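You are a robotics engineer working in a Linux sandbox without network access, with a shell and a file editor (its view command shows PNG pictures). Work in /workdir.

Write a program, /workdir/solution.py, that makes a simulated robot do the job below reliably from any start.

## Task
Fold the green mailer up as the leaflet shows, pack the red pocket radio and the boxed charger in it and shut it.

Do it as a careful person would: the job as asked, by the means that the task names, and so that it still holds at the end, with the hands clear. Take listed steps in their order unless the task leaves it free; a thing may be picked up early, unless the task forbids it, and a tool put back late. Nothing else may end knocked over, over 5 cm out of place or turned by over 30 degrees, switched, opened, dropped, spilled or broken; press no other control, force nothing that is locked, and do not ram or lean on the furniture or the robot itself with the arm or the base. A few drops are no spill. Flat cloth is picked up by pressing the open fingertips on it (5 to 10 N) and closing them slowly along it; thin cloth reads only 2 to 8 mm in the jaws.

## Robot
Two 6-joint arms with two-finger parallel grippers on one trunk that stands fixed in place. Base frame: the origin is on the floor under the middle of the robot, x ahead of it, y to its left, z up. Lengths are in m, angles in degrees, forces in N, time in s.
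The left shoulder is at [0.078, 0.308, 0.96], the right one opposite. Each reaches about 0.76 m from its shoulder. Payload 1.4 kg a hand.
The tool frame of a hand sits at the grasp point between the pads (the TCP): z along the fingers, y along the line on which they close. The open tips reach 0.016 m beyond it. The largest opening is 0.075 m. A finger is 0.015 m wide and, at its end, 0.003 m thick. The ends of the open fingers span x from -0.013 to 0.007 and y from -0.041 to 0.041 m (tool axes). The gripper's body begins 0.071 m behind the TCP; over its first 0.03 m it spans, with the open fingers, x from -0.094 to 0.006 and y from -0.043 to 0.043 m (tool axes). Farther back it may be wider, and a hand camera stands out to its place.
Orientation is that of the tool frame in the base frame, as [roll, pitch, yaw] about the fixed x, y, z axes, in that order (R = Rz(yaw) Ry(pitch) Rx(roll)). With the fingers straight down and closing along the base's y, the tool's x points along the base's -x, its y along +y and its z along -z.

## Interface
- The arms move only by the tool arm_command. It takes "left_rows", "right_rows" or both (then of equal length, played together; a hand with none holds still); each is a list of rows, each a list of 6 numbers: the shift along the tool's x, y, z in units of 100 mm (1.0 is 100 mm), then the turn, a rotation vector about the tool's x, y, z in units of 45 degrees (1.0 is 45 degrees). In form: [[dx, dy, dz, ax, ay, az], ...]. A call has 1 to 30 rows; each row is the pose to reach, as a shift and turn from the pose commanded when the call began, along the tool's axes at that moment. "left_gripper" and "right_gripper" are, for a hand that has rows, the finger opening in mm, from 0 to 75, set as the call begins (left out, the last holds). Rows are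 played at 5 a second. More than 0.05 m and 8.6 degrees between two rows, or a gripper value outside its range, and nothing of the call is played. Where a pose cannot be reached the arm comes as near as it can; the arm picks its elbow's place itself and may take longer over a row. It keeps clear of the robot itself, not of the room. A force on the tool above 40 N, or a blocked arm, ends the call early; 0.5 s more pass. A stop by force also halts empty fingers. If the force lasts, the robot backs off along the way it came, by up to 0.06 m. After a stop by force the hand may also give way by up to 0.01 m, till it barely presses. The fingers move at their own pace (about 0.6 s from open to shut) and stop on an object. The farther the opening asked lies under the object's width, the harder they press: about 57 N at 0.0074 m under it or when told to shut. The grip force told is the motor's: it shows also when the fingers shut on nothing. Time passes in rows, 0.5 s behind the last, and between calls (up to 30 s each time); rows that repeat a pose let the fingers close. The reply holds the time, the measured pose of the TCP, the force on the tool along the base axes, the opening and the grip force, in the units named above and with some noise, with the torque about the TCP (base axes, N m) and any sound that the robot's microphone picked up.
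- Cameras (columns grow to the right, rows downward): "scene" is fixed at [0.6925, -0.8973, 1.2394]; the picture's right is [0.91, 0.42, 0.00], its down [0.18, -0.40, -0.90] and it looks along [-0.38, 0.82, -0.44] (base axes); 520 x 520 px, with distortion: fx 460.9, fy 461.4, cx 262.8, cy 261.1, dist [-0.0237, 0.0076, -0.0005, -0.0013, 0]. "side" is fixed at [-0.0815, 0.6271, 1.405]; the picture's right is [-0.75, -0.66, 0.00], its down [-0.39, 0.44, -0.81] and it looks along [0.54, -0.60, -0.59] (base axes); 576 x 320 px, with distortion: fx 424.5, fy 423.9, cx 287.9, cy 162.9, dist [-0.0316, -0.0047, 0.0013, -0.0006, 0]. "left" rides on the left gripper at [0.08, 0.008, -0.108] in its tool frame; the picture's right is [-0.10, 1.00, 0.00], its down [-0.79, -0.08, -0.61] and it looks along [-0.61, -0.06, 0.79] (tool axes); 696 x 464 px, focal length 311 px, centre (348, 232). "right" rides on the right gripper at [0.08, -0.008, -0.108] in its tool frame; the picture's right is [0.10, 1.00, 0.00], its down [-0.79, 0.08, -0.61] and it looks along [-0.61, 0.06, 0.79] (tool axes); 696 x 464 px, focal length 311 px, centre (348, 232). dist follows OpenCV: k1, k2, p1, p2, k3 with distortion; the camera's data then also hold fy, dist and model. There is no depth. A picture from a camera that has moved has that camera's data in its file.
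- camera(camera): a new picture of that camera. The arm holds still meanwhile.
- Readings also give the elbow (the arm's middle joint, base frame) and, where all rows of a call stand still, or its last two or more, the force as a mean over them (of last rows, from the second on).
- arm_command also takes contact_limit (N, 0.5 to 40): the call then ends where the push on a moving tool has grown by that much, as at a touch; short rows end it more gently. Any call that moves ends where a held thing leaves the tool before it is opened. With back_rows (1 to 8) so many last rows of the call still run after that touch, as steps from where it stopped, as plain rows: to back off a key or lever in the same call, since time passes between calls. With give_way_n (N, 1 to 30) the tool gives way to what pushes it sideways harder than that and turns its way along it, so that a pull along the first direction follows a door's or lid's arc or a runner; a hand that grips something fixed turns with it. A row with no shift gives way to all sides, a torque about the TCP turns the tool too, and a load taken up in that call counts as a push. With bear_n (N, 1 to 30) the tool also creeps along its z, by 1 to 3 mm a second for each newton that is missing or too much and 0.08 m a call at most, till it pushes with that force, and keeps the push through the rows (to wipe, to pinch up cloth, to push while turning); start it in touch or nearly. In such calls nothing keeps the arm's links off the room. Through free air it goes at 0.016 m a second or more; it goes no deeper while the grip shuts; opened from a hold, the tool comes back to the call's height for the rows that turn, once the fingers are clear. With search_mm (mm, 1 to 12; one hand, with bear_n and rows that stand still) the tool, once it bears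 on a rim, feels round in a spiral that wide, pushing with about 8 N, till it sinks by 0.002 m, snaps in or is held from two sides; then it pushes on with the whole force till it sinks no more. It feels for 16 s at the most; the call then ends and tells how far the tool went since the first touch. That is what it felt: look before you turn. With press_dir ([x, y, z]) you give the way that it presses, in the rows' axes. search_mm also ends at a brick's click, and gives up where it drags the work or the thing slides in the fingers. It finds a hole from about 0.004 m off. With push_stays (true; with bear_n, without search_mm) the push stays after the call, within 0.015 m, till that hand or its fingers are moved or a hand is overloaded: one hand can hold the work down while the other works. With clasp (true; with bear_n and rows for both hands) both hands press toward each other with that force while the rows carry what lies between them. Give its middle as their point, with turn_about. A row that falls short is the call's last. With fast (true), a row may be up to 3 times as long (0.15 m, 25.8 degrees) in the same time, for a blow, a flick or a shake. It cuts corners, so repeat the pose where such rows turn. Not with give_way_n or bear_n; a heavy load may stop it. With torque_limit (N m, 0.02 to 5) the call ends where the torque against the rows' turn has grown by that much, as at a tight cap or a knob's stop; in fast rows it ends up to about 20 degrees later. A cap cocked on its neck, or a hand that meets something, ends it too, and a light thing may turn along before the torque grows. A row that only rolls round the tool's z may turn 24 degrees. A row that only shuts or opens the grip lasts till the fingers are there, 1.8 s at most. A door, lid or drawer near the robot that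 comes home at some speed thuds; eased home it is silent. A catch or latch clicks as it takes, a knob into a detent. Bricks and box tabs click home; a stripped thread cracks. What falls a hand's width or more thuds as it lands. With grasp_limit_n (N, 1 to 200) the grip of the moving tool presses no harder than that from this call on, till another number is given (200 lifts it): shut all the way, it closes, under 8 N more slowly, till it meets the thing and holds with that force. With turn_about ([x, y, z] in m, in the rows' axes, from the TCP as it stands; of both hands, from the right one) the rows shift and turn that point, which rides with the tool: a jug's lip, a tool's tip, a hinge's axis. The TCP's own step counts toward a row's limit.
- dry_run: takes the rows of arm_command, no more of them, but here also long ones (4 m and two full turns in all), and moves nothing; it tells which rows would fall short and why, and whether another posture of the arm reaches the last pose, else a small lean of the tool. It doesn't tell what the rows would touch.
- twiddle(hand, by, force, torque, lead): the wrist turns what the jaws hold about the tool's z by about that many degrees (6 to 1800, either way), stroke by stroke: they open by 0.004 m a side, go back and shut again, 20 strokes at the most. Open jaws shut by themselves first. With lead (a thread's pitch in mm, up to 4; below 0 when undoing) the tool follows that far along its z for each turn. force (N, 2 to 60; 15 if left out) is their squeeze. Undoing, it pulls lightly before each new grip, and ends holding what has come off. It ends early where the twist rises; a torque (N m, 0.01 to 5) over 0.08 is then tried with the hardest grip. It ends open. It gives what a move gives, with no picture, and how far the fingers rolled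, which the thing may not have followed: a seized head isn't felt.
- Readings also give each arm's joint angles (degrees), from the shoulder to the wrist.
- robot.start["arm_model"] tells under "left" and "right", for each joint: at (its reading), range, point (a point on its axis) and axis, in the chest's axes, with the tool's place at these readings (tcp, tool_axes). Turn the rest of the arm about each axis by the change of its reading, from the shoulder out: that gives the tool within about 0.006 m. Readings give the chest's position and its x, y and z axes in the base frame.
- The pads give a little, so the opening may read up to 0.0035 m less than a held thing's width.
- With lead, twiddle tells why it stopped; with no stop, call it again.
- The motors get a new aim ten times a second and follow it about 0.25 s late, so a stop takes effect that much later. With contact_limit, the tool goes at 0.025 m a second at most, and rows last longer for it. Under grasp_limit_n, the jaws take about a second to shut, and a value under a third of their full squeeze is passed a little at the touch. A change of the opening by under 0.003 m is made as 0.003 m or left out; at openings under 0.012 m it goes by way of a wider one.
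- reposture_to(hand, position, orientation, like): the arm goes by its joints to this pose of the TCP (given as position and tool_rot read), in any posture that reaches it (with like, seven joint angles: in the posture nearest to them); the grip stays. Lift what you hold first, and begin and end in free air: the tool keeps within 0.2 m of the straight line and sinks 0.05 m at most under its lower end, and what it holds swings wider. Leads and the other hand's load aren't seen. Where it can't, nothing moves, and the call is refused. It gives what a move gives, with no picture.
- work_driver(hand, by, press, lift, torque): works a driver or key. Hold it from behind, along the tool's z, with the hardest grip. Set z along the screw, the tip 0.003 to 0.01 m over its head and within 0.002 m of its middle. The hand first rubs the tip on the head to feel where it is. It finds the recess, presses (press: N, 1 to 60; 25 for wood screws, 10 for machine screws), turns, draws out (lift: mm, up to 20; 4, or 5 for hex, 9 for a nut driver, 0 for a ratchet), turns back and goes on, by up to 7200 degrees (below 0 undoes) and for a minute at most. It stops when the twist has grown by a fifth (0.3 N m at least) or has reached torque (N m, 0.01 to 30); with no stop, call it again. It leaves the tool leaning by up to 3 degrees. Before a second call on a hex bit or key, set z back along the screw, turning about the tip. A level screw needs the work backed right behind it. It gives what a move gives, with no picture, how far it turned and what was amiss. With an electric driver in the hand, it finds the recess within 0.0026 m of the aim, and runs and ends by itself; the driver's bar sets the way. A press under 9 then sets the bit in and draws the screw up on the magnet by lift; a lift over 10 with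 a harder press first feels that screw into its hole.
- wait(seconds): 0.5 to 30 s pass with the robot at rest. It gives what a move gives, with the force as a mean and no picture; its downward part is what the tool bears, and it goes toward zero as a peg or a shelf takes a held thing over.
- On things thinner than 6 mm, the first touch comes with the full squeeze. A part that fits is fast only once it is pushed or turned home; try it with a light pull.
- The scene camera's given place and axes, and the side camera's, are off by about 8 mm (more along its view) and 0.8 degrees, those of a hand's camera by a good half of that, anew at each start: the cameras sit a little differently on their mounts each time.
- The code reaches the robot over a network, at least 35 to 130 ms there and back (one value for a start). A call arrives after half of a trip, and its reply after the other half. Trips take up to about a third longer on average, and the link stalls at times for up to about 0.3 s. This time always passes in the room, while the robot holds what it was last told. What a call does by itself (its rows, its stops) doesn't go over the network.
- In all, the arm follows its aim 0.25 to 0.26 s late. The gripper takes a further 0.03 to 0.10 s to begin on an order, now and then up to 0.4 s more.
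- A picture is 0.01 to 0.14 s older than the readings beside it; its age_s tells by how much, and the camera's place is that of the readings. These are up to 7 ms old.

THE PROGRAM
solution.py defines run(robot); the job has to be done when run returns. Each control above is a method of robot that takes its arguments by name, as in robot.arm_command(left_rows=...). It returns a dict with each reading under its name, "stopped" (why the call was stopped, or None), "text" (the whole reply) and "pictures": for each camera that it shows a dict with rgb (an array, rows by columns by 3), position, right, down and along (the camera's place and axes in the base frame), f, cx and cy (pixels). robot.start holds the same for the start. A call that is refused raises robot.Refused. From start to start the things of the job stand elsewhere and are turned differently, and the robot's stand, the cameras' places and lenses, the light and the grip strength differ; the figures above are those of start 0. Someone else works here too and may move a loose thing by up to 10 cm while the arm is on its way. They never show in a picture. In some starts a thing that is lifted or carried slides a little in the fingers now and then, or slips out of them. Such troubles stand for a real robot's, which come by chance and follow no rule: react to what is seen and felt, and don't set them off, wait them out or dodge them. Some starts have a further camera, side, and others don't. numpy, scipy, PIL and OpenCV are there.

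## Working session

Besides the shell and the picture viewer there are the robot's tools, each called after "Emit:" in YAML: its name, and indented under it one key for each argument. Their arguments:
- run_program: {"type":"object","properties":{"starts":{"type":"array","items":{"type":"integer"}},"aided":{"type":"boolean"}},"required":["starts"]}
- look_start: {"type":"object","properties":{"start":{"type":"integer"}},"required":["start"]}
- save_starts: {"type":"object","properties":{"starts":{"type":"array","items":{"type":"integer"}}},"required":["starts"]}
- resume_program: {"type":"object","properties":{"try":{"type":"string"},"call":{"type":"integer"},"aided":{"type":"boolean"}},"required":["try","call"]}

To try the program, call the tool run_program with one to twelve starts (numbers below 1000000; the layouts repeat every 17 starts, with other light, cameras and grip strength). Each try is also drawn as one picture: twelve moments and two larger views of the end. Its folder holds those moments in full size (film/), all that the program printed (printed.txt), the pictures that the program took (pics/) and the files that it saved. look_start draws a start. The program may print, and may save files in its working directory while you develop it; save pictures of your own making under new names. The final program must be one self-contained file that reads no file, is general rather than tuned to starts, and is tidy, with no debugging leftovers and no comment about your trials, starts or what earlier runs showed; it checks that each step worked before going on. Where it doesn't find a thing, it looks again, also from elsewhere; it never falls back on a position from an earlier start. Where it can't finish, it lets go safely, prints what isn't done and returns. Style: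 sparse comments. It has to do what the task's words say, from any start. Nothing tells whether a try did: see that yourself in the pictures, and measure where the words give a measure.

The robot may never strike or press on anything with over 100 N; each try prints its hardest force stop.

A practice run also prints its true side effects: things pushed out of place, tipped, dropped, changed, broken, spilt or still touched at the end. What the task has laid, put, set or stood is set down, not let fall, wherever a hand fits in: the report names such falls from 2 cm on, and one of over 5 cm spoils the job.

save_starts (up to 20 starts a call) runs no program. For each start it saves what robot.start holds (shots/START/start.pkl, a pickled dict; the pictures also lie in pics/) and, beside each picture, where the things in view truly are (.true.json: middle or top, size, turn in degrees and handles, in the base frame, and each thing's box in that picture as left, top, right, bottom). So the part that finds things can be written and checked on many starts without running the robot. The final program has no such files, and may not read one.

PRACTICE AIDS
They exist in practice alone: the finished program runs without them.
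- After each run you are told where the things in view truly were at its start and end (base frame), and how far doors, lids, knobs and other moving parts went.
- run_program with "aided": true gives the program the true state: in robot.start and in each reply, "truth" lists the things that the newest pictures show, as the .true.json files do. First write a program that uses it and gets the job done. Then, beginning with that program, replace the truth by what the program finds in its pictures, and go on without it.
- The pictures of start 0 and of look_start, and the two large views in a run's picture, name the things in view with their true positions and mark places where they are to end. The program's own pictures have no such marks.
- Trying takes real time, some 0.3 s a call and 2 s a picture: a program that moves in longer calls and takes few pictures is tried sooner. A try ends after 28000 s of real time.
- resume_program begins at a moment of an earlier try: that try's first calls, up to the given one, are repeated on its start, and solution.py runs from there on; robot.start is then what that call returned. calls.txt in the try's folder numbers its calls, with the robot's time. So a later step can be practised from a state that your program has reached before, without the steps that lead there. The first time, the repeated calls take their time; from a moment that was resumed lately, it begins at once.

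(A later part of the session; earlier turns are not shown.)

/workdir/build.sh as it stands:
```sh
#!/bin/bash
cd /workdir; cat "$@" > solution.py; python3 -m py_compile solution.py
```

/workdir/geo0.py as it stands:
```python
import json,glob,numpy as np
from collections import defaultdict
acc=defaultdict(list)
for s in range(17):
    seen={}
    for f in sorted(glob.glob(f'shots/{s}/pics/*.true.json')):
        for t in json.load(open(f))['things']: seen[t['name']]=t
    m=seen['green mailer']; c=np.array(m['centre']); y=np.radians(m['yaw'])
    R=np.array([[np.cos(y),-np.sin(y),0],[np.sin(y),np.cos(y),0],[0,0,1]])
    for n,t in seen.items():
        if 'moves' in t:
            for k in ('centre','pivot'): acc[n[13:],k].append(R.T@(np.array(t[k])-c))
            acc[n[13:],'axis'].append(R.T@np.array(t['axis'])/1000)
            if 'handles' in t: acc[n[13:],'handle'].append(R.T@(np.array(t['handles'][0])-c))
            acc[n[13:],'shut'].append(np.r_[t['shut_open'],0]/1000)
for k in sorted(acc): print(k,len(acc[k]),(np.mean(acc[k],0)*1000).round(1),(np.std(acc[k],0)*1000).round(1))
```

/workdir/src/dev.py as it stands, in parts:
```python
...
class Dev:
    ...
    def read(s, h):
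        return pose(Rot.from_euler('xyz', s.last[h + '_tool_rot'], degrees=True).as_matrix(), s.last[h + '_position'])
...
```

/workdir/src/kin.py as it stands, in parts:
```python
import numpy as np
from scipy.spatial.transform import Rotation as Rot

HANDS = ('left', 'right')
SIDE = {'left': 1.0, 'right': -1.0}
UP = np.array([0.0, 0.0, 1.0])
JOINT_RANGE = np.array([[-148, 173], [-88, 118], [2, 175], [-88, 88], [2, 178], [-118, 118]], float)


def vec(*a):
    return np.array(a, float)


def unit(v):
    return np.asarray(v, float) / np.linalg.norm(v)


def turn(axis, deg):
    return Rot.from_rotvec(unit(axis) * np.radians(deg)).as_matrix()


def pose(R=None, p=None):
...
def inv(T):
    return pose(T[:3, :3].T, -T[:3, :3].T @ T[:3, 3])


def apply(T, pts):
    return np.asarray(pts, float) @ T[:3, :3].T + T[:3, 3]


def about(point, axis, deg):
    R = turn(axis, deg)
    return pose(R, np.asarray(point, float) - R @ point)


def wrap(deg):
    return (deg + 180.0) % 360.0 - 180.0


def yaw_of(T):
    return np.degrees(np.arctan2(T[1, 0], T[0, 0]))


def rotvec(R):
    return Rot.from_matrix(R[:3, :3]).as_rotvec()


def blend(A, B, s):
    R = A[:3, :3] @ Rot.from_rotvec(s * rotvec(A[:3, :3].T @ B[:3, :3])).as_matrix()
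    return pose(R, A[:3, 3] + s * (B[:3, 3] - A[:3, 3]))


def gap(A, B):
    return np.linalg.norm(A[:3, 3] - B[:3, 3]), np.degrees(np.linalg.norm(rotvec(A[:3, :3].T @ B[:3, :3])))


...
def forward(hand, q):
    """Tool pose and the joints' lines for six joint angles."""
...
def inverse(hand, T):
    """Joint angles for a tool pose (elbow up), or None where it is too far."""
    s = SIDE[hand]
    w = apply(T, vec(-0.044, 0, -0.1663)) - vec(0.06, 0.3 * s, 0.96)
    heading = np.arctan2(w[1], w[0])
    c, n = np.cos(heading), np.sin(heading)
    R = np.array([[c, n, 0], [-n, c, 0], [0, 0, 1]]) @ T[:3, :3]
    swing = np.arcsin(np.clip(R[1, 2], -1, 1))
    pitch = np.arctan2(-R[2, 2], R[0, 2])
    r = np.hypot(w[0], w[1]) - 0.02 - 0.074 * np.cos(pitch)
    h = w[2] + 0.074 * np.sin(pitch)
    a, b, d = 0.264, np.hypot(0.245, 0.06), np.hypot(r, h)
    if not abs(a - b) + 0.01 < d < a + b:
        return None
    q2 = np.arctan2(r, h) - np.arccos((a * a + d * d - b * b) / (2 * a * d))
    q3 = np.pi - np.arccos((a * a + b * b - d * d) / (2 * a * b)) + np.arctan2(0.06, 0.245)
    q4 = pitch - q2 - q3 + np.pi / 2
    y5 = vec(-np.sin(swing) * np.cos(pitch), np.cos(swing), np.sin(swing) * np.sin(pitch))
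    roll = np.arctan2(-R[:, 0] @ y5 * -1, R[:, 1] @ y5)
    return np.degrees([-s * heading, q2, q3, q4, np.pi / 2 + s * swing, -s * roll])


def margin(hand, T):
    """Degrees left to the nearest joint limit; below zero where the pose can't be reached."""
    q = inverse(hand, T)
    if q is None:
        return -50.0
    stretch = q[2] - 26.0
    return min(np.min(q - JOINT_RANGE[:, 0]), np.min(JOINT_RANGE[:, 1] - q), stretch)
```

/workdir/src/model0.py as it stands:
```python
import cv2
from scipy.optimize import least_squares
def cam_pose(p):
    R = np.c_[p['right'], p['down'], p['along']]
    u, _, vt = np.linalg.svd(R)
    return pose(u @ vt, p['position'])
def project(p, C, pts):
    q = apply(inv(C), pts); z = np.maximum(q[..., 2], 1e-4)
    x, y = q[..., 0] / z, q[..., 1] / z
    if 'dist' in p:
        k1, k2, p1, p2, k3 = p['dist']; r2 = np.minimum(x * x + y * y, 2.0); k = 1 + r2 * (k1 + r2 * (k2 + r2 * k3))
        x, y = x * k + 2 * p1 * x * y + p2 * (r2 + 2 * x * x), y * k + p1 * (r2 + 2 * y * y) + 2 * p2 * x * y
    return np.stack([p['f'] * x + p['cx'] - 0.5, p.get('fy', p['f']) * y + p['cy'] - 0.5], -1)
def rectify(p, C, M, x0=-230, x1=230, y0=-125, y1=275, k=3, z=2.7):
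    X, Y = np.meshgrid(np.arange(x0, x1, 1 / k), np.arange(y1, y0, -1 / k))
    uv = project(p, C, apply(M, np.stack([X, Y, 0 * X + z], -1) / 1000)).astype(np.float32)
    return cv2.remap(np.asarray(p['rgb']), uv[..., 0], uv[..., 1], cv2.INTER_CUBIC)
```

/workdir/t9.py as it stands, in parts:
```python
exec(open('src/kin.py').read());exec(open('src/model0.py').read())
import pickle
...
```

View /workdir/tmp/m.png

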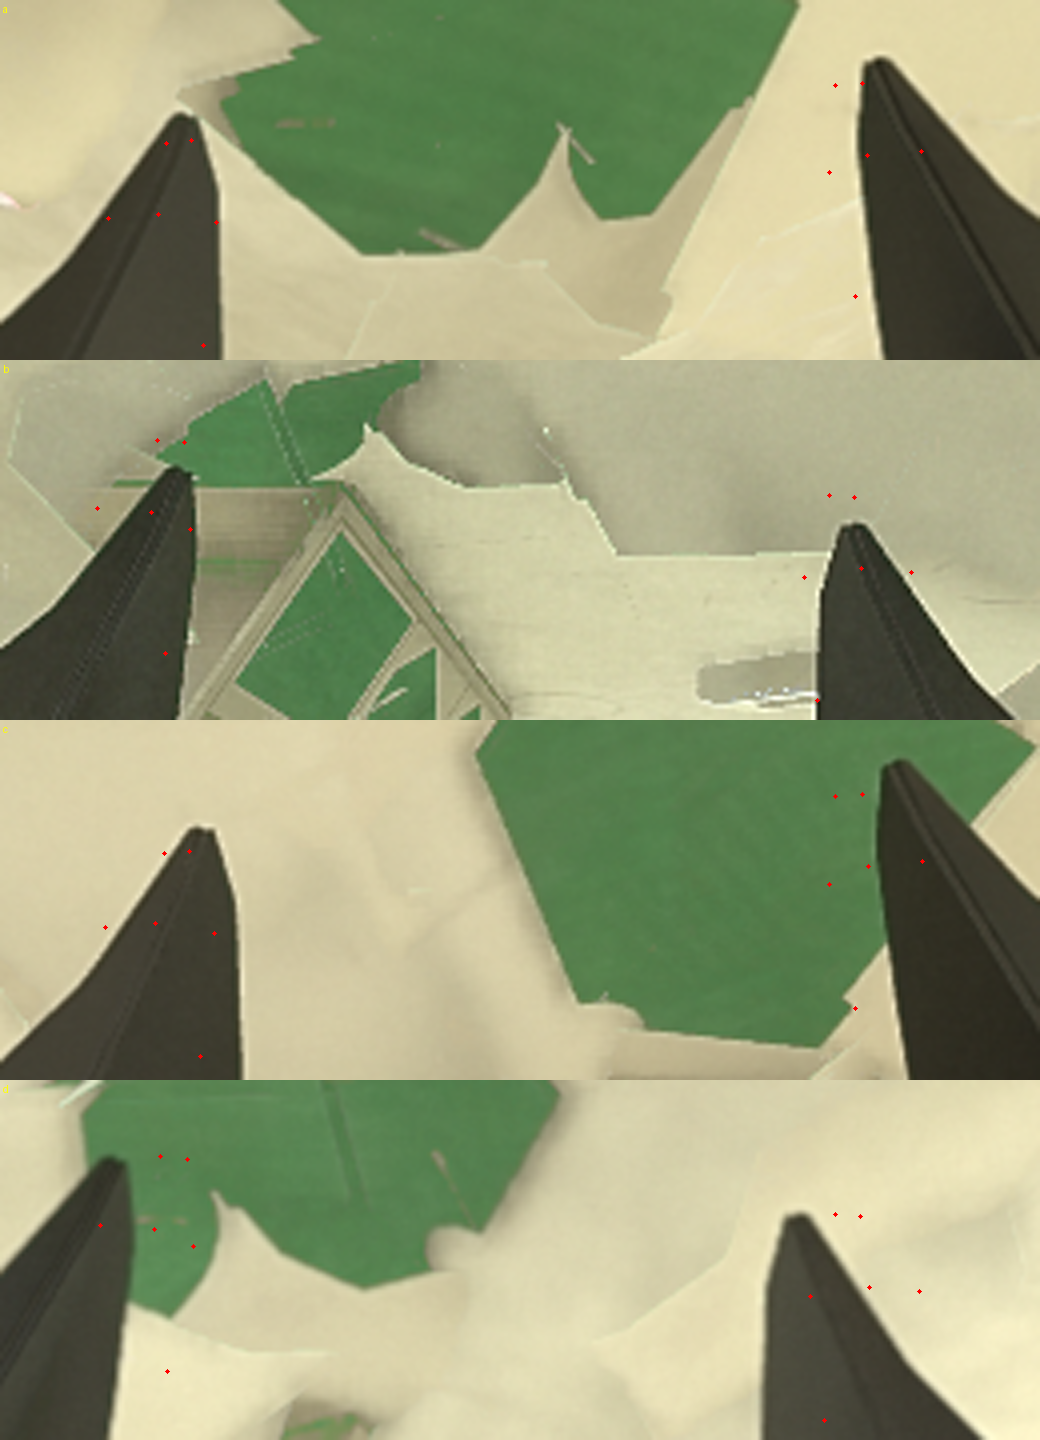

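```bash
mkdir -p /workdir/old && cd /workdir && mv src/e?.py src/dev2.py old/ && cp src/kin.py src/dev.py src/model0.py old/ && mv t?.py geo0.py old/ && rm src/dev.py src/model0.py && python3 - <<'E'
s=open('src/kin.py').read()
s=s.replace('''import numpy as np
from scipy.spatial.transform import Rotation as Rot
''','''import cv2
import numpy as np
from scipy.ndimage import map_coordinates
from scipy.optimize import least_squares
from scipy.spatial.transform import Rotation as Rot
''')
s=s.replace('''def unit(v):''','''def mm(*a):
    return np.array(a, float) / 1000


def unit(v):''')
s=s.replace('''def turn(axis, deg):
    return Rot.from_rotvec(unit(axis) * np.radians(deg)).as_matrix()
''','''def turn(axis, deg):
    return cv2.Rodrigues(unit(axis) * np.radians(deg))[0]
''')
s=s.replace('''def wrap(deg):''','''def nudge(x):
    """Pose of a rotation vector in degrees and a shift in millimetres."""
    return pose(cv2.Rodrigues(np.radians(x[:3]))[0], np.asarray(x[3:]) / 1000)


def on_table(x, y, yaw):
    return pose(turn(UP, yaw), (x, y, TABLE))


def heading(deg):
    return vec(np.cos(np.radians(deg)), np.sin(np.radians(deg)), 0)


def slanted(toward, tilt, camera):
    """Tool axes: fingers tilted from straight down toward one heading, the camera on the side of another."""
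    z = np.sin(np.radians(tilt)) * heading(toward) - np.cos(np.radians(tilt)) * UP
    x = turn(np.cross(heading(toward), UP), tilt) @ heading(camera)
    return np.c_[x, np.cross(z, x), z]


def wrap(deg):''')
s=s.replace("UP = np.array([0.0, 0.0, 1.0])\n","UP = np.array([0.0, 0.0, 1.0])\nTABLE = 0.74\n")
s=s.replace("heading = np.arctan2(w[1], w[0])\n    c, n = np.cos(heading), np.sin(heading)","bearing = np.arctan2(w[1], w[0])\n    c, n = np.cos(bearing), np.sin(bearing)").replace("-s * heading,","-s * bearing,")
s=s.replace("np.arctan2(-R[:, 0] @ y5 * -1, R[:, 1] @ y5)","np.arctan2(R[:, 0] @ y5, R[:, 1] @ y5)")
open('src/kin.py','w').write(s)
E
cat > src/card.py <<'E'


CARD = 2.7


def mirrored(half):
    return half + [(-x, y) for x, y in half[::-1]]


def panel_table():
    """The flat blank in mm (x right, y toward the lid): parent, point and axis of the crease, outline."""
    panels = {
        'base': (None, None, None, mirrored([(93.2, -51.4), (93.2, 51.4)])),
        'front': ('base', (0, -51.4), (-1, 0), mirrored([(5, -100), (9, -104), (10.5, -109.4), (90, -109.4), (90, -51.4)])),
        'back': ('base', (0, 51.4), (1, 0), mirrored([(90, 51.4), (90, 109.3)])),
        'lid': ('back', (0, 109.3), (1, 0), mirrored([(82, 109.3), (82, 201.5), (83, 209.3)])),
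        'tuck': ('lid', (0, 209.3), (1, 0), mirrored([(78, 209.3), (78, 238), (76, 249), (70, 256.5), (62, 260.3)]))}
    ear = [(90, 54.3), (133, 54.3), (137.3, 58.5), (137.3, 91.5), (112, 106), (90, 107)]
    wing = [(82, 111.5), (90, 113), (100, 117), (108, 123), (118, 134.5), (131.5, 152), (131.5, 185), (82, 201.5)]
    for side, s in (('right', 1), ('left', -1)):
        for name, parent, crease, outline in (
                ('front ear', 'front', 90, [(x, -y) for x, y in ear]), ('back ear', 'back', 90, ear),
                ('outer', 'base', 93.2, [(93.2, -52.5), (151.3, -52.5), (151.3, 52.5), (93.2, 52.5)]),
                ('top', side + ' outer', 151.3, [(151.3, -48.7), (158.1, -48.7), (158.1, 48.7), (151.3, 48.7)]),
                ('inner', side + ' top', 158.1, [(158.1, -48.5), (214, -45.8), (214, 45.8), (158.1, 48.5)]),
                ('wing', 'lid', 82, wing)):
            panels[f'{side} {name}'] = (parent, (s * crease, 0), (0, -s), [(s * x, y) for x, y in outline])
    return panels


PANELS = panel_table()


def outline_of(name):
    """Anticlockwise corners in metres."""
    pts = np.array(PANELS[name][3], float) / 1000
    return pts if cv2.contourArea(pts.astype(np.float32), True) > 0 else pts[::-1]


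def rim_of(name):
    """Points along a panel's edges, with their outward normals."""
    pts, normals, corners = [], [], outline_of(name)
    for a, b in zip(corners, np.roll(corners, -1, 0)):
        length = np.linalg.norm(b - a)
        if length > 0.008:
            t = (b - a) / length
            for s in np.linspace(0.003, length - 0.003, max(2, int(length / 0.004))):
                pts.append([*(a + s * t), 0])
                normals.append([t[1], -t[0], 0])
    return np.reshape(pts, (-1, 3)), np.reshape(normals, (-1, 3))


CORNERS = {name: np.c_[outline_of(name), np.zeros(len(PANELS[name][3]))] for name in PANELS}
RIMS = {name: rim_of(name) for name in PANELS}


class Mailer:
    """Where the mailer lies and how far each crease is folded."""

    def __init__(self, place, folds=None):
        self.place = place
        self.folds = dict.fromkeys(PANELS, 0.0) | (folds or {})

    def changed(self, folds=None, place=None):
        return Mailer(self.place if place is None else place, self.folds | (folds or {}))

    def frames(self):
        """For each panel, the pose that takes its flat middle plane to where it is."""
        out = {}
        for name, (parent, point, axis, _) in PANELS.items():
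            if parent is None:
                out[name] = self.place @ pose(p=mm(0, 0, CARD / 2))
            elif self.folds[name]:
                out[name] = out[parent] @ about(mm(*point, 0), (*axis, 0), self.folds[name])
            else:
                out[name] = out[parent]
        return out

    def corners(self):
        return [apply(T, CORNERS[name]) for name, T in self.frames().items()]
E
cat > src/arm.py <<'E'


TIP = mm(-1, 0, 16)
STIFFNESS = np.radians(vec(78, 78, 78, 15, 15, 15))
FLEX = vec(0.0, 0.05, 0.03, 0.45, 0.42, 0.1)


class Trouble(Exception):
    pass


def weight_torques(hand, q):
    T, lines = forward(hand, q)
    p = [point for point, _ in lines]
    masses = [(0.8, (p[1] + p[2]) / 2, 1), (0.4, p[2], 1), (0.6, (p[2] + p[3]) / 2, 2), (0.4, p[3], 2),
              (0.4, p[4], 3), (0.9, apply(T, mm(-40, 0, -90)), 5)]
    out = np.zeros(6)
    for j, (point, axis) in enumerate(lines):
        lever = sum(m * (c - point) for m, c, last in masses if last >= j)
        out[j] = 9.8 * (lever[0] * axis[1] - lever[1] * axis[0])
    return out


def camera_pose(picture):
    u, _, vt = np.linalg.svd(np.c_[picture['right'], picture['down'], picture['along']])
    return pose(u @ vt, picture['position'])


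def tool_pose(reply, hand):
    return pose(Rot.from_euler('xyz', reply[hand + '_tool_rot'], degrees=True).as_matrix(), reply[hand + '_position'])


class Arm:
    """Translates between the poses that the motors read and the true ones."""

    def __init__(self, hand, start):
        self.hand = hand
        self.offsets, self.flex, self.base = np.zeros(6), FLEX.copy(), np.eye(4)
        self.lag, self.droop, self.drift = np.zeros(6), np.zeros(6), np.zeros(6)
        self.sent = self.wanted = self.read = tool_pose(start, hand)
        self.stated_mount = inv(self.read) @ camera_pose(start['pictures'][hand])
        self.mount = self.stated_mount
        self.opening = 75.0

    def true(self, read=None):
        q = inverse(self.hand, self.read if read is None else read)
        return self.base @ forward(self.hand, q + self.offsets + self.flex * weight_torques(self.hand, q))[0]

    def reading_for(self, T):
        q = inverse(self.hand, inv(self.base) @ T)
        if q is None:
            raise Trouble(f'the {self.hand} hand cannot reach so far')
        q = q - self.offsets
        return forward(self.hand, q - self.flex * weight_torques(self.hand, q))[0]

    def slack(self, T):
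        try:
            return margin(self.hand, self.reading_for(T))
        except Trouble:
            return -50.0

    def pushing(self, T, force, point=TIP):
        """The aim that makes the soft arm exert a force with the tool at T."""
        q = inverse(self.hand, inv(self.base) @ T)
        if q is None:
            raise Trouble(f'the {self.hand} hand cannot reach so far')
        tool, lines = forward(self.hand, q)
        torques = np.array([np.cross(axis, apply(tool, point) - c) @ force for c, axis in lines])
        return self.base @ forward(self.hand, q + torques * (1 / STIFFNESS + FLEX))[0]

    def ahead_of_friction(self, before, after):
        """The command that brings the readings to a pose in spite of the joints' friction."""
        q0, q1 = inverse(self.hand, before), inverse(self.hand, after)
        if q0 is None or q1 is None:
            raise Trouble(f'the {self.hand} hand cannot reach so far')
        self.drift = np.clip(self.drift + 2.0 * (q1 - q0), -self.lag, self.lag)
        return forward(self.hand, q1 + self.drift - self.droop)[0]


class Rig:
    def __init__(self, robot):
        self.robot, self.reply = robot, robot.start
        self.arms = {hand: Arm(hand, robot.start) for hand in HANDS}

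    def take(self, reply):
        self.reply = reply
        for hand, arm in self.arms.items():
            arm.read = tool_pose(reply, hand)

    def settle(self, hand):
        """Make the pose that the controller holds a known one."""
        arm = self.arms[hand]
        angles = Rot.from_matrix(arm.read[:3, :3]).as_euler('xyz', degrees=True)
        arm.sent = arm.wanted = arm.read
        arm.drift = np.zeros(6)
        self.take(self.robot.reposture_to(hand=hand, position=arm.read[:3, 3].tolist(), orientation=angles.tolist(),
                                          like=list(self.reply[hand + '_joint angles'])))

    def move(self, paths, grips=None, speed=0.03, spin=6.5, rest=0, **options):
        """Lead the hands through lists of true poses, in step; tells whether they got to the end."""
        grips = grips or {}
        paths = {hand: [path] if isinstance(path, np.ndarray) else list(path) for hand, path in paths.items()}
        count = max([len(path) for path in paths.values()], default=1)
        legs = {}
        for hand in sorted({*paths, *grips}):
            arm = self.arms[hand]
            stops = [arm.wanted] + [arm.reading_for(T) for T in paths.get(hand, [])]
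            legs[hand] = stops + stops[-1:] * (count + 1 - len(stops))
        rows = {hand: [] for hand in legs}
        for i in range(count):
            size = np.max([gap(stops[i], stops[i + 1]) for stops in legs.values()], 0)
            n = max(1, int(np.ceil(max(size[0] / speed, size[1] / spin) - 1e-6)))
            for hand, stops in legs.items():
                rows[hand] += [blend(stops[i], stops[i + 1], (k + 1) / n) for k in range(n)]
        for hand in rows:
            rows[hand] += rows[hand][-1:] * rest
        for i in range(0, len(next(iter(rows.values()))), 30):
            if not self.play({hand: r[i:i + 30] for hand, r in rows.items()}, grips, options):
                return False
        return True

    def play(self, rows, grips, options):
        call, sent = {}, {}
        for hand, poses in rows.items():
            arm = self.arms[hand]
            commands = [arm.ahead_of_friction(a, b) for a, b in zip([arm.wanted] + poses, poses)]
            steps = [inv(arm.sent) @ T for T in commands]
            call[hand + '_rows'] = [[*(10 * T[:3, 3]), *(np.degrees(rotvec(T)) / 45)] for T in steps]
            sent[hand] = commands[-1]
            if hand in grips:
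                call[hand + '_gripper'] = arm.opening = float(grips[hand])
        self.take(self.robot.arm_command(**call, **options))
        for hand, T in sent.items():
            arm = self.arms[hand]
            arm.sent, arm.wanted = (arm.read, arm.read) if self.reply['stopped'] else (T, rows[hand][-1])
        return not self.reply['stopped']

    def look(self, camera):
        picture = self.robot.camera(camera=camera)['pictures'][camera]
        view = View(picture, camera)
        if camera in self.arms:
            view.tool = view.pose @ inv(self.arms[camera].stated_mount)
            self.locate(view)
        return view

    def locate(self, view):
        arm = self.arms[view.camera]
        view.pose = arm.true(view.tool) @ arm.mount
E
cat > src/see.py <<'E'


class View:
    """A picture with its camera."""

    def __init__(self, picture, camera):
        self.camera, self.pose, self.tool = camera, camera_pose(picture), None
        self.rgb = np.ascontiguousarray(picture['rgb'], np.uint8)
        self.focal = vec(picture['f'], picture.get('fy', picture['f']))
        self.centre = vec(picture['cx'], picture['cy']) - 0.5
        self.dist = picture.get('dist')
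        r, g, b = cv2.split(cv2.GaussianBlur(self.rgb.astype(np.float32), (0, 0), 0.8))
        self.tint = g - r
        self.green = (g - np.maximum(r, b) > 0.2 * g + 3) & (g > 22)
        self.plain = (g - r < 0.1 * g) & (r > 75)

    def project(self, pts, camera=None):
        q = apply(inv(self.pose if camera is None else camera), pts)
        xy = q[..., :2] / np.maximum(q[..., 2:], 0.005)
        if self.dist is not None:
            k1, k2, p1, p2, k3 = self.dist
            x, y = xy[..., 0], xy[..., 1]
            r2 = np.minimum(x * x + y * y, 1.5)
            k = 1 + r2 * (k1 + r2 * (k2 + r2 * k3))
            xy = np.stack([x * k + 2 * p1 * x * y + p2 * (r2 + 2 * x * x),
                           y * k + p1 * (r2 + 2 * y * y) + 2 * p2 * x * y], -1)
        return np.clip(xy * self.focal + self.centre, -9000, 9000)

    def sample(self, image, uv, outside=0.0):
        return map_coordinates(np.asarray(image, np.float32), [uv[..., 1], uv[..., 0]], order=1, cval=outside)

    def faces(self, mailer):
        """For each panel, the pose of the face that the camera sees."""
        out = {}
        for name, T in mailer.frames().items():
            facing = np.sign((self.pose[:3, 3] - T[:3, 3]) @ T[:3, 2])
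            out[name] = T @ pose(p=mm(0, 0, facing * CARD / 2))
        return out

    def silhouette(self, mailer):
        mask = np.zeros(self.green.shape, np.uint8)
        for name, T in self.faces(mailer).items():
            pts = clipped(apply(T, CORNERS[name]), self.pose)
            if len(pts) > 2:
                cv2.fillPoly(mask, [np.round(self.project(pts) * 8).astype(np.int32)], 1, shift=3)
        return mask

    def edges(self, mailer, reach):
        """Matches of the mailer's outline with the picture's green edges, sought up to reach pixels away."""
        mask = cv2.morphologyEx(self.silhouette(mailer), cv2.MORPH_CLOSE, np.ones((7, 7), np.uint8))
        frames = mailer.frames()
        names, local, uv, tangent, outward = [], [], [], [], []
        for name, T in self.faces(mailer).items():
            pts, normals = RIMS[name]
            ahead = apply(inv(self.pose) @ T, pts)[:, 2] > 0.03
            pts, normals = pts[ahead], normals[ahead]
            here = self.project(apply(T, pts))
            names += [name] * len(pts)
            local.append(apply(inv(frames[name]) @ T, pts))
            uv.append(here)
            tangent.append(self.project(apply(T, pts + 0.001 * np.cross(UP, normals))) - here)
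            outward.append(self.project(apply(T, pts + 0.001 * normals)) - here)
        local, uv, tangent, outward = map(np.vstack, (local, uv, tangent, outward))
        normal = tangent[:, ::-1] * (1, -1) / (np.linalg.norm(tangent, axis=1)[:, None] + 1e-9)
        normal *= np.sign((normal * outward).sum(1))[:, None]
        rim = (self.sample(mask, uv + 2.5 * normal, 1) < 0.1) & (self.sample(mask, uv - 2.5 * normal) > 0.9)
        names, local, uv, normal = np.array(names)[rim], local[rim], uv[rim], normal[rim]
        steps = np.arange(-reach - 5, reach + 5.1, 0.5)
        line = uv[:, None] + normal[:, None] * steps[:, None]
        tint = self.sample(self.tint, line, np.nan)
        drop = np.nan_to_num(tint[:, 8:-12] - tint[:, 12:-8])
        drop *= self.sample(self.plain, line[:, 20:]) * self.sample(self.green, line[:, 4:-16]) > 0.5
        best = np.clip((drop * (1 - 0.3 * (steps[10:-10] / reach) ** 2)).argmax(1), 1, drop.shape[1] - 2)
        a, b, c = (drop[np.arange(len(best)), best + k] for k in (-1, 0, 1))
        shift = steps[10:-10][best] + np.clip(0.25 * (a - c) / np.minimum(a - 2 * b + c, -1e-3), -0.5, 0.5)
        ok = (b > 9) & (np.abs(shift) < reach - 0.3)
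        return Edges(self, names[ok], local[ok], (uv + normal * shift[:, None])[ok], normal[ok])


class Edges:
    def __init__(self, view, names, local, uv, normal):
        self.view, self.names, self.local, self.uv, self.normal = view, names, local, uv, normal
        self.groups = {name: names == name for name in set(names)}

    def points(self, frames):
        pts = np.zeros_like(self.local)
        for name, group in self.groups.items():
            pts[group] = apply(frames[name], self.local[group])
        return pts

    def misses(self, pts, camera=None):
        return ((self.view.project(pts, camera) - self.uv) * self.normal).sum(1)


def clipped(pts, camera):
    """The part of a polygon that lies before the camera."""
    depth = (pts - camera[:3, 3]) @ camera[:3, 2] - 0.02
    if depth.min() > 0:
        return pts
    out = []
    for a, b, da, db in zip(pts, np.roll(pts, -1, 0), depth, np.roll(depth, -1)):
        if da > 0:
            out.append(a)
        if da * db < 0:
            out.append(a + (b - a) * da / (da - db))
    return np.array(out)


CELL = 0.005
GRID = np.stack(np.meshgrid(np.arange(-0.1, 1.05, CELL), np.arange(-0.8, 0.8, CELL), [TABLE], indexing='ij'), -1)[:, :, 0]


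def from_above(view, image, height=0.0):
    pts = GRID + height * UP
    ahead = (pts - view.pose[:3, 3]) @ view.pose[:3, 2] > 0.6 * np.linalg.norm(pts - view.pose[:3, 3], axis=-1)
    return view.sample(image, view.project(pts)) * ahead


def find_blank(views):
    """Rough place of the flat blank, and the share of it that was seen."""
    evidence = np.mean([from_above(v, v.green.astype(np.float32) - v.plain) for v in views], 0).astype(np.float32)
    best, half = (-np.inf,), 56
    for yaw in range(0, 360, 4):
        shape = np.zeros((2 * half + 1, 2 * half + 1), np.float32)
        for pts in Mailer(pose(turn(UP, yaw))).corners():
            cv2.fillPoly(shape, [np.round((pts[:, 1::-1] / CELL + half) * 8).astype(np.int32)], 1.0, shift=3)
        padded = cv2.copyMakeBorder(evidence, half, half, half, half, cv2.BORDER_CONSTANT)
        score = cv2.matchTemplate(padded, cv2.GaussianBlur(shape, (0, 0), 1.5), cv2.TM_CCORR) / shape.sum()
        i, j = np.unravel_index(score.argmax(), score.shape)
        best = max(best, (score[i, j], *GRID[i, j, :2], yaw))
    return on_table(*best[1:]), best[0]


def register(view, mailer, reaches=(40, 25, 15, 8, 5, 3, 3)):
    """Move the view's camera till the mailer fits the picture; gives the weights of that pose, or None."""
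    start = view.pose
    for reach in reaches:
        edges = view.edges(mailer, reach)
        if len(edges.uv) < 60:
            break
        pts = edges.points(mailer.frames())
        fit = least_squares(lambda x: edges.misses(pts, view.pose @ nudge(x)), np.zeros(6), loss='cauchy',
                            f_scale=max(0.7, reach / 6), x_scale=[1, 1, 1, 4, 4, 4], ftol=1e-4)
        view.pose = view.pose @ nudge(fit.x)
    else:
        if np.sum(np.abs(fit.fun) < 1) > 100 and np.median(np.abs(fit.fun)) < 0.7:
            spread = 2.5 * np.linalg.inv(fit.jac.T @ fit.jac) + np.diag(vec(0.08, 0.08, 0.08, 0.3, 0.3, 0.3) ** 2)
            return np.linalg.cholesky(np.linalg.inv(spread)).T
    view.pose = start
    return None


FINGER_CORNERS = np.array([mm(5, 39, 16), mm(5, -39, 16)])


def finger_corners(views, mount):
    """Pixels of the two open fingertips: they alone are dark in every picture."""
    bright = cv2.GaussianBlur(np.max([v.rgb[..., 1] for v in views], 0).astype(np.float32), (0, 0), 0.6)
    found = []
    for u, v in np.round(views[0].project(FINGER_CORNERS, mount)).astype(int):
        patch = cv2.resize(bright[v - 35:v + 55, u - 45:u + 45], None, fx=4, fy=4, interpolation=cv2.INTER_CUBIC)
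        finger = np.percentile(patch[-60:], 12)
        level = finger + 25
        for _ in range(2):
            _, labels = cv2.connectedComponents((patch < level).astype(np.uint8))
            bottom = labels[-1][labels[-1] > 0]
            if not len(bottom):
                return None
            rows, cols = np.nonzero(labels == np.bincount(bottom).argmax())
            top, middle = rows.min(), cols[rows < rows.min() + 7].mean()
            if top < 20:
                return None
            level = (finger + patch[top - 14, int(middle)]) / 2
        found.append([u - 45 + (middle + 0.5) / 4 - 0.5, v - 35 + top / 4 - 0.5])
    return np.array(found)
E
cat > t1.py <<'E'
for f in ('kin','card','arm','see'): exec(open(f'src/{f}.py').read())
import pickle,json,time
np.set_printoptions(suppress=True,precision=1,linewidth=200)
acc=[]
for k in range(17):
    S=pickle.load(open(f'shots/{k}/start.pkl','rb'))
    th=json.load(open(f'shots/{k}/pics/000_scene.true.json'))['things']
    M=[t for t in th if t['name']=='green mailer'][0]
    V={c:View(p,c) for c,p in S['pictures'].items()}
    t=time.time();P,sc=find_blank([V['scene'],V['left'],V['right']])
    print(k,round(sc,2),(P[:2,3]-M['centre'][:2])*1000,round(wrap(yaw_of(P)-M['yaw'])),round(time.time()-t,1),end=' ')
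    w=register(V['scene'],Mailer(P));print('reg',w is not None,end=' ')
    for h in HANDS:
        a=Arm(h,S);uv=finger_corners([V[h]],a.mount)
        if uv is not None:
            r=least_squares(lambda x:(V[h].project(FINGER_CORNERS+x/1000,a.mount)-uv).ravel(),np.zeros(3));print(r.x,r.fun[1].round(1),end=' ');acc.append(r.x)
    print()
print(np.median(acc,0),np.mean(acc,0),np.std(acc,0))
E
python3 t1.py
```

```text
0 0.57 [ 18. -26.] -1 0.2 reg True [-0.7 -2.5  0.7] 0.1 
1 0.53 [ 1. 10.] -2 0.2 reg True [-8.7 -2.3  7. ] 0.0 
2 0.65 [-1. -2.] -1 0.2 reg True [ 5.3  4.2 -2.9] 0.9 [ 0.9 -6.2 -2.7] 0.1 
3 0.71 [  7. -15.] 2 0.2 reg True [ 5.   2.7 -3.3] -0.4 [-1.1  0.5 -3.1] -0.1 
4 0.48 [ 6. 12.] 0 0.2 reg True [-1.6  2.2  2.6] 0.0 
5 0.63 [ 10. -16.] 4 0.2 reg True [ 9.6 -5.  -6.1] 0.0 [ 2.4 -0.3 -4. ] -0.1 
6 0.63 [  2. -12.] -5 0.2 reg True [ 0.6 -4.6 -8.1] -0.5 
7 0.55 [ 6. -6.] 1 0.2 reg True [-2.7  4.5  4.7] 0.3 [ 2.7  0.5 -3.9] 0.4 
8 0.64 [-14.  -7.] 0 0.2 reg True [-2.3  0.8  0.3] 1.1 [ 0.2 -1.3 -7.3] 0.5 
9 0.51 [ 6. -3.] 2 0.2 reg True [ 2.3 -4.7  1.4] -0.4 
10 0.59 [ -8. -13.] 1 0.2 reg True [ 5.1  0.9 -3.7] 0.4 
11 0.47 [-5.  9.] 5 0.2 reg True [4.  0.5 5.7] -13.3 
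12 0.49 [-5. 20.] 1 0.2 reg True [-2.7  0.9 -2.3] 0.2 
13 0.74 [-5. -2.] -2 0.2 reg True [8.3 2.  3.5] 0.3 [-0.8  2.8  0.6] 0.3 
14 0.66 [-22.   4.] 0 0.2 reg True [ 2.8  1.5 -2.5] -0.5 [2.4 3.3 3.8] -0.2 
15 0.53 [ 8. -2.] -2 0.2 reg True [-4.5  0.6 -0.5] 0.5 
16 0.54 [-15.  11.] -1 0.2 reg True [ 8.3  0.3 -4.1] 15.3 [ 3.5 -2.1 -2.2] 0.4 
[ 2.3  0.5 -2.3] [ 1.5 -0.  -1.1] [4.1 2.8 3.9]
```

```bash
cd /workdir; cat > src/calib.py <<'E'


HAND_HULL = np.array([(x, s * y, z) for s in (1, -1) for x, y, z in (
    (0, 41, 16), (-80, 60, -60), (6, 60, -60), (-94, 60, -100), (6, 60, -100), (105, 30, -95), (105, 30, -140),
    (-80, 35, -200), (-10, 35, -200))]) / 1000
PARKED = {hand: pose(slanted(0, 10, 180), (0.27, 0.43 * SIDE[hand], 0.93)) for hand in HANDS}


def viewing(target, R, distance):
    """Tool pose whose camera has the target just beyond the fingertips."""
    return pose(R, target - R @ (distance * unit((-0.48, 0, 0.87)) + mm(80, 0, -108)))


def aloft(T):
    """Whether the hand is well above the near part of the table and clear of the robot's beam."""
    x, _, z = apply(T, HAND_HULL).T
    return z.min() > TABLE + 0.08 and np.all((x > 0.16) | (z > 0.98)) and np.all(x < 0.4 + 0.5 * (z - TABLE))


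def varied_views(arm, target, count, known):
    """Safe poses that show the target, with joint angles as unlike each other and the known ones as can be."""
    rng, s, pool = np.random.default_rng(len(known)), SIDE[arm.hand], []
    for _ in range(1500):
        R = slanted(s * rng.uniform(-170, 60), rng.uniform(0, 55), 180 + s * rng.uniform(-140, 50))
        T = viewing(target + rng.uniform(-0.05, 0.05, 3) * (1, 1, 0), R, rng.uniform(0.24, 0.42))
        if (R @ unit((-0.48, 0, 0.87)))[2] < -0.68 and s * apply(T, HAND_HULL)[:, 1].min() > -0.3 and aloft(T) \
                and margin(arm.hand, T) > 6:
            pool.append((inverse(arm.hand, T), T))
    chosen, known, last = [], list(known) or [inverse(arm.hand, PARKED[arm.hand])], PARKED[arm.hand]
    while pool and len(chosen) < count:
        spread = [min(np.linalg.norm((q - k) * (1.5, 1.5, 1.5, 1, 1, 0.6)) for k in known) for q, _ in pool]
        q, T = pool.pop(int(np.argmax(spread)))
        way = [blend(A, T, t) for A in (last, PARKED[arm.hand]) for t in np.linspace(0.1, 0.9, 7)]
        if all(aloft(W) and margin(arm.hand, W) > 2 for W in way):
            chosen.append(T)
            known.append(q)
            last = T
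    return chosen


class Calibration:
    """Finds the arms' and hand cameras' errors from pictures of the flat blank."""
    DOUBT = vec(1.2, 0.7, 0.7, 3, 3, 3, 0.25, 0.25, 0.05, 4, 4, 1.5, 0.5, 0.5, 0.5, 4, 4, 4, 0.1, 0.1)

    def __init__(self, rig):
        self.rig, self.places, self.sights, self.corners = rig, [], [], {}
        self.errors = np.zeros((2, len(self.DOUBT)))
        self.views = []

    def survey(self, place, count):
        """Take pictures of the blank where it lies now; gives its exact place."""
        self.places.append(place)
        self.views = []
        for hand, arm in self.rig.arms.items():
            known = [s[1] for s in self.sights if s[0] == hand]
            good = 0
            for T in varied_views(arm, apply(place, mm(0, 50, 0)), 2 * count, known):
                self.rig.move({hand: T}, {hand: 75}, speed=0.042, spin=7.5, rest=2)
                good += self.add(self.rig.look(hand))
                if good == count:
                    break
            self.rig.move({hand: PARKED[hand]}, speed=0.042, spin=7.5)
            if good + len(known) < 3:
                raise Trouble(f'the {hand} camera did not get a clear view of the blank')
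            if hand not in self.corners:
                own = [v for v in self.views if v.camera == hand]
                self.corners[hand] = (own[0], finger_corners(own, arm.stated_mount))
        self.solve()
        for view in self.views:
            self.rig.locate(view)
        return self.places[-1]

    def add(self, view):
        self.views.append(view)
        place = self.places[-1]
        weights = register(view, Mailer(place))
        if weights is None:
            place = find_blank([view])[0]
            weights = register(view, Mailer(place))
        if weights is None:
            return False
        q = inverse(view.camera, view.tool)
        self.sights.append((view.camera, q, weight_torques(view.camera, q), len(self.places) - 1,
                            inv(view.pose) @ place, weights))
        return True

    def solve(self):
        def unpack(x):
            errors = x[:self.errors.size].reshape(2, -1)
            moved = [P @ nudge((0, 0, d[0], d[1], d[2], 0)) for P, d in zip(self.places, x[errors.size:].reshape(-1, 3))]
            for arm, e in zip(self.rig.arms.values(), errors):
                arm.offsets, arm.base, arm.mount = e[:6], nudge(e[6:12]), arm.stated_mount @ nudge(e[12:18])
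                arm.flex = FLEX + vec(0, 0, 0, e[18], e[19], 0)
            return errors, moved

        def misses(x):
            errors, places = unpack(x)
            out = [(errors / self.DOUBT).ravel()]
            for hand, q, torques, epoch, seen, weights in self.sights:
                arm = self.rig.arms[hand]
                D = seen @ inv(places[epoch]) @ arm.base @ forward(hand, q + arm.offsets + arm.flex * torques)[0] @ arm.mount
                out.append(weights @ np.r_[np.degrees(cv2.Rodrigues(D[:3, :3])[0].ravel()), 1000 * D[:3, 3]])
            for hand, (view, uv) in self.corners.items():
                if uv is not None:
                    out.append((view.project(FINGER_CORNERS, self.rig.arms[hand].mount) - uv).ravel() / 0.4)
            return np.concatenate(out)

        x = np.r_[self.errors.ravel(), np.zeros(3 * len(self.places))]
        x = least_squares(misses, x, max_nfev=6).x
        self.fit = least_squares(misses, x, loss='soft_l1', f_scale=2.0, max_nfev=8)
        self.errors, self.places = unpack(self.fit.x)
E
cat > src/devx.py <<'E'


# ---------------- development only
import os, pickle, time
np.set_printoptions(suppress=True, precision=1, linewidth=200)
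class Spy:
    def __init__(s, robot):
        s.r = robot; s.start = robot.start; s.Refused = robot.Refused; s.n = 0; s.truth = {}; s.log = []; s.note(robot.start); s.fresh = []
    def note(s, r):
        s.fresh = r.get('truth') or []
        for t in s.fresh: s.truth[t['name'].replace('green mailer ', '')] = t
    def __getattr__(s, name):
        if name.startswith('__'): raise AttributeError(name)
        f = getattr(s.r, name)
        def call(**kw):
            r = f(**kw); s.n += 1
            if name == 'camera': s.note(r)
            if r.get('stopped'): print(f'  #{s.n} STOP', r['stopped'][:100])
            for l in r['text'].split('\n'):
                if any(w in l for w in ('sound', 'hear', 'short', 'near', 'click')): print(f'  #{s.n}', l[:150])
            return r
        return call
def show(rig, tag=''):
    o = []
    for t in rig.robot.fresh:
        n = t['name']
        if n == 'green mailer': o.append(f"M{t['centre']} y{t['yaw']} t{t['tilt']}")
        elif 'moves' in t and abs(t['now']) > 0.6: o.append(''.join(w[0] for w in n.split()[2:]) + (n.split()[2][1] if len(n.split()) == 3 else '') + f"={t['now']:.0f}")
    print(f'  #{rig.robot.n}', tag, ' '.join(o))
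def peek(rig, tag='', cam='scene'):
    v = rig.look(cam); show(rig, tag); return v
def save(job, name):
    spy = job.rig.robot; job.rig.robot = None; rep = job.rig.reply; job.rig.reply = {k: v for k, v in rep.items() if k != 'pictures'}
    pickle.dump((job, spy.n), open(f'ck_{name}.pkl', 'wb')); job.rig.robot = spy
    print(f'CK {name} call {spy.n}')
def load(robot, path):
    job, n = pickle.load(open('/workdir/runs/' + path, 'rb')); job.rig.robot = Spy(robot); job.rig.robot.n = n
    return job
E
cat > src/x1.py <<'E'
def run(robot):
    rig = Rig(Spy(robot)); log = []
    play = rig.play
    def spy(rows, grips, options):
        before = {h: rig.arms[h].wanted for h in rows}
        ok = play(rows, grips, options)
        for h in rows: log.append((h, [inverse(h, T) for T in [before[h]] + rows[h]], inverse(h, rig.arms[h].read)))
        return ok
    rig.play = spy
    for h in HANDS:
        rig.settle(h)
    print(rig.reply['text'][:300])
    rig.move(PARKED)
    place, share = find_blank([View(robot.start['pictures'][c], c) for c in ('scene', 'left', 'right')])
    cal = Calibration(rig); t = time.process_time()
    P = cal.survey(place, 8)
    print(P[:3, 3] * 1000, yaw_of(P), rig.robot.truth['green mailer'], len(cal.sights), len(cal.views), time.process_time() - t)
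    print(cal.errors); print('rms', np.sqrt(np.mean(cal.fit.fun[40:] ** 2)))
    cal.rig = None
    pickle.dump((log, cal.sights, cal.corners, cal.views, cal.errors, P), open('cal.pkl', 'wb'))
E
./build.sh src/{kin,card,arm,see,calib,devx,x1}.py
```

```text
(no output)
```

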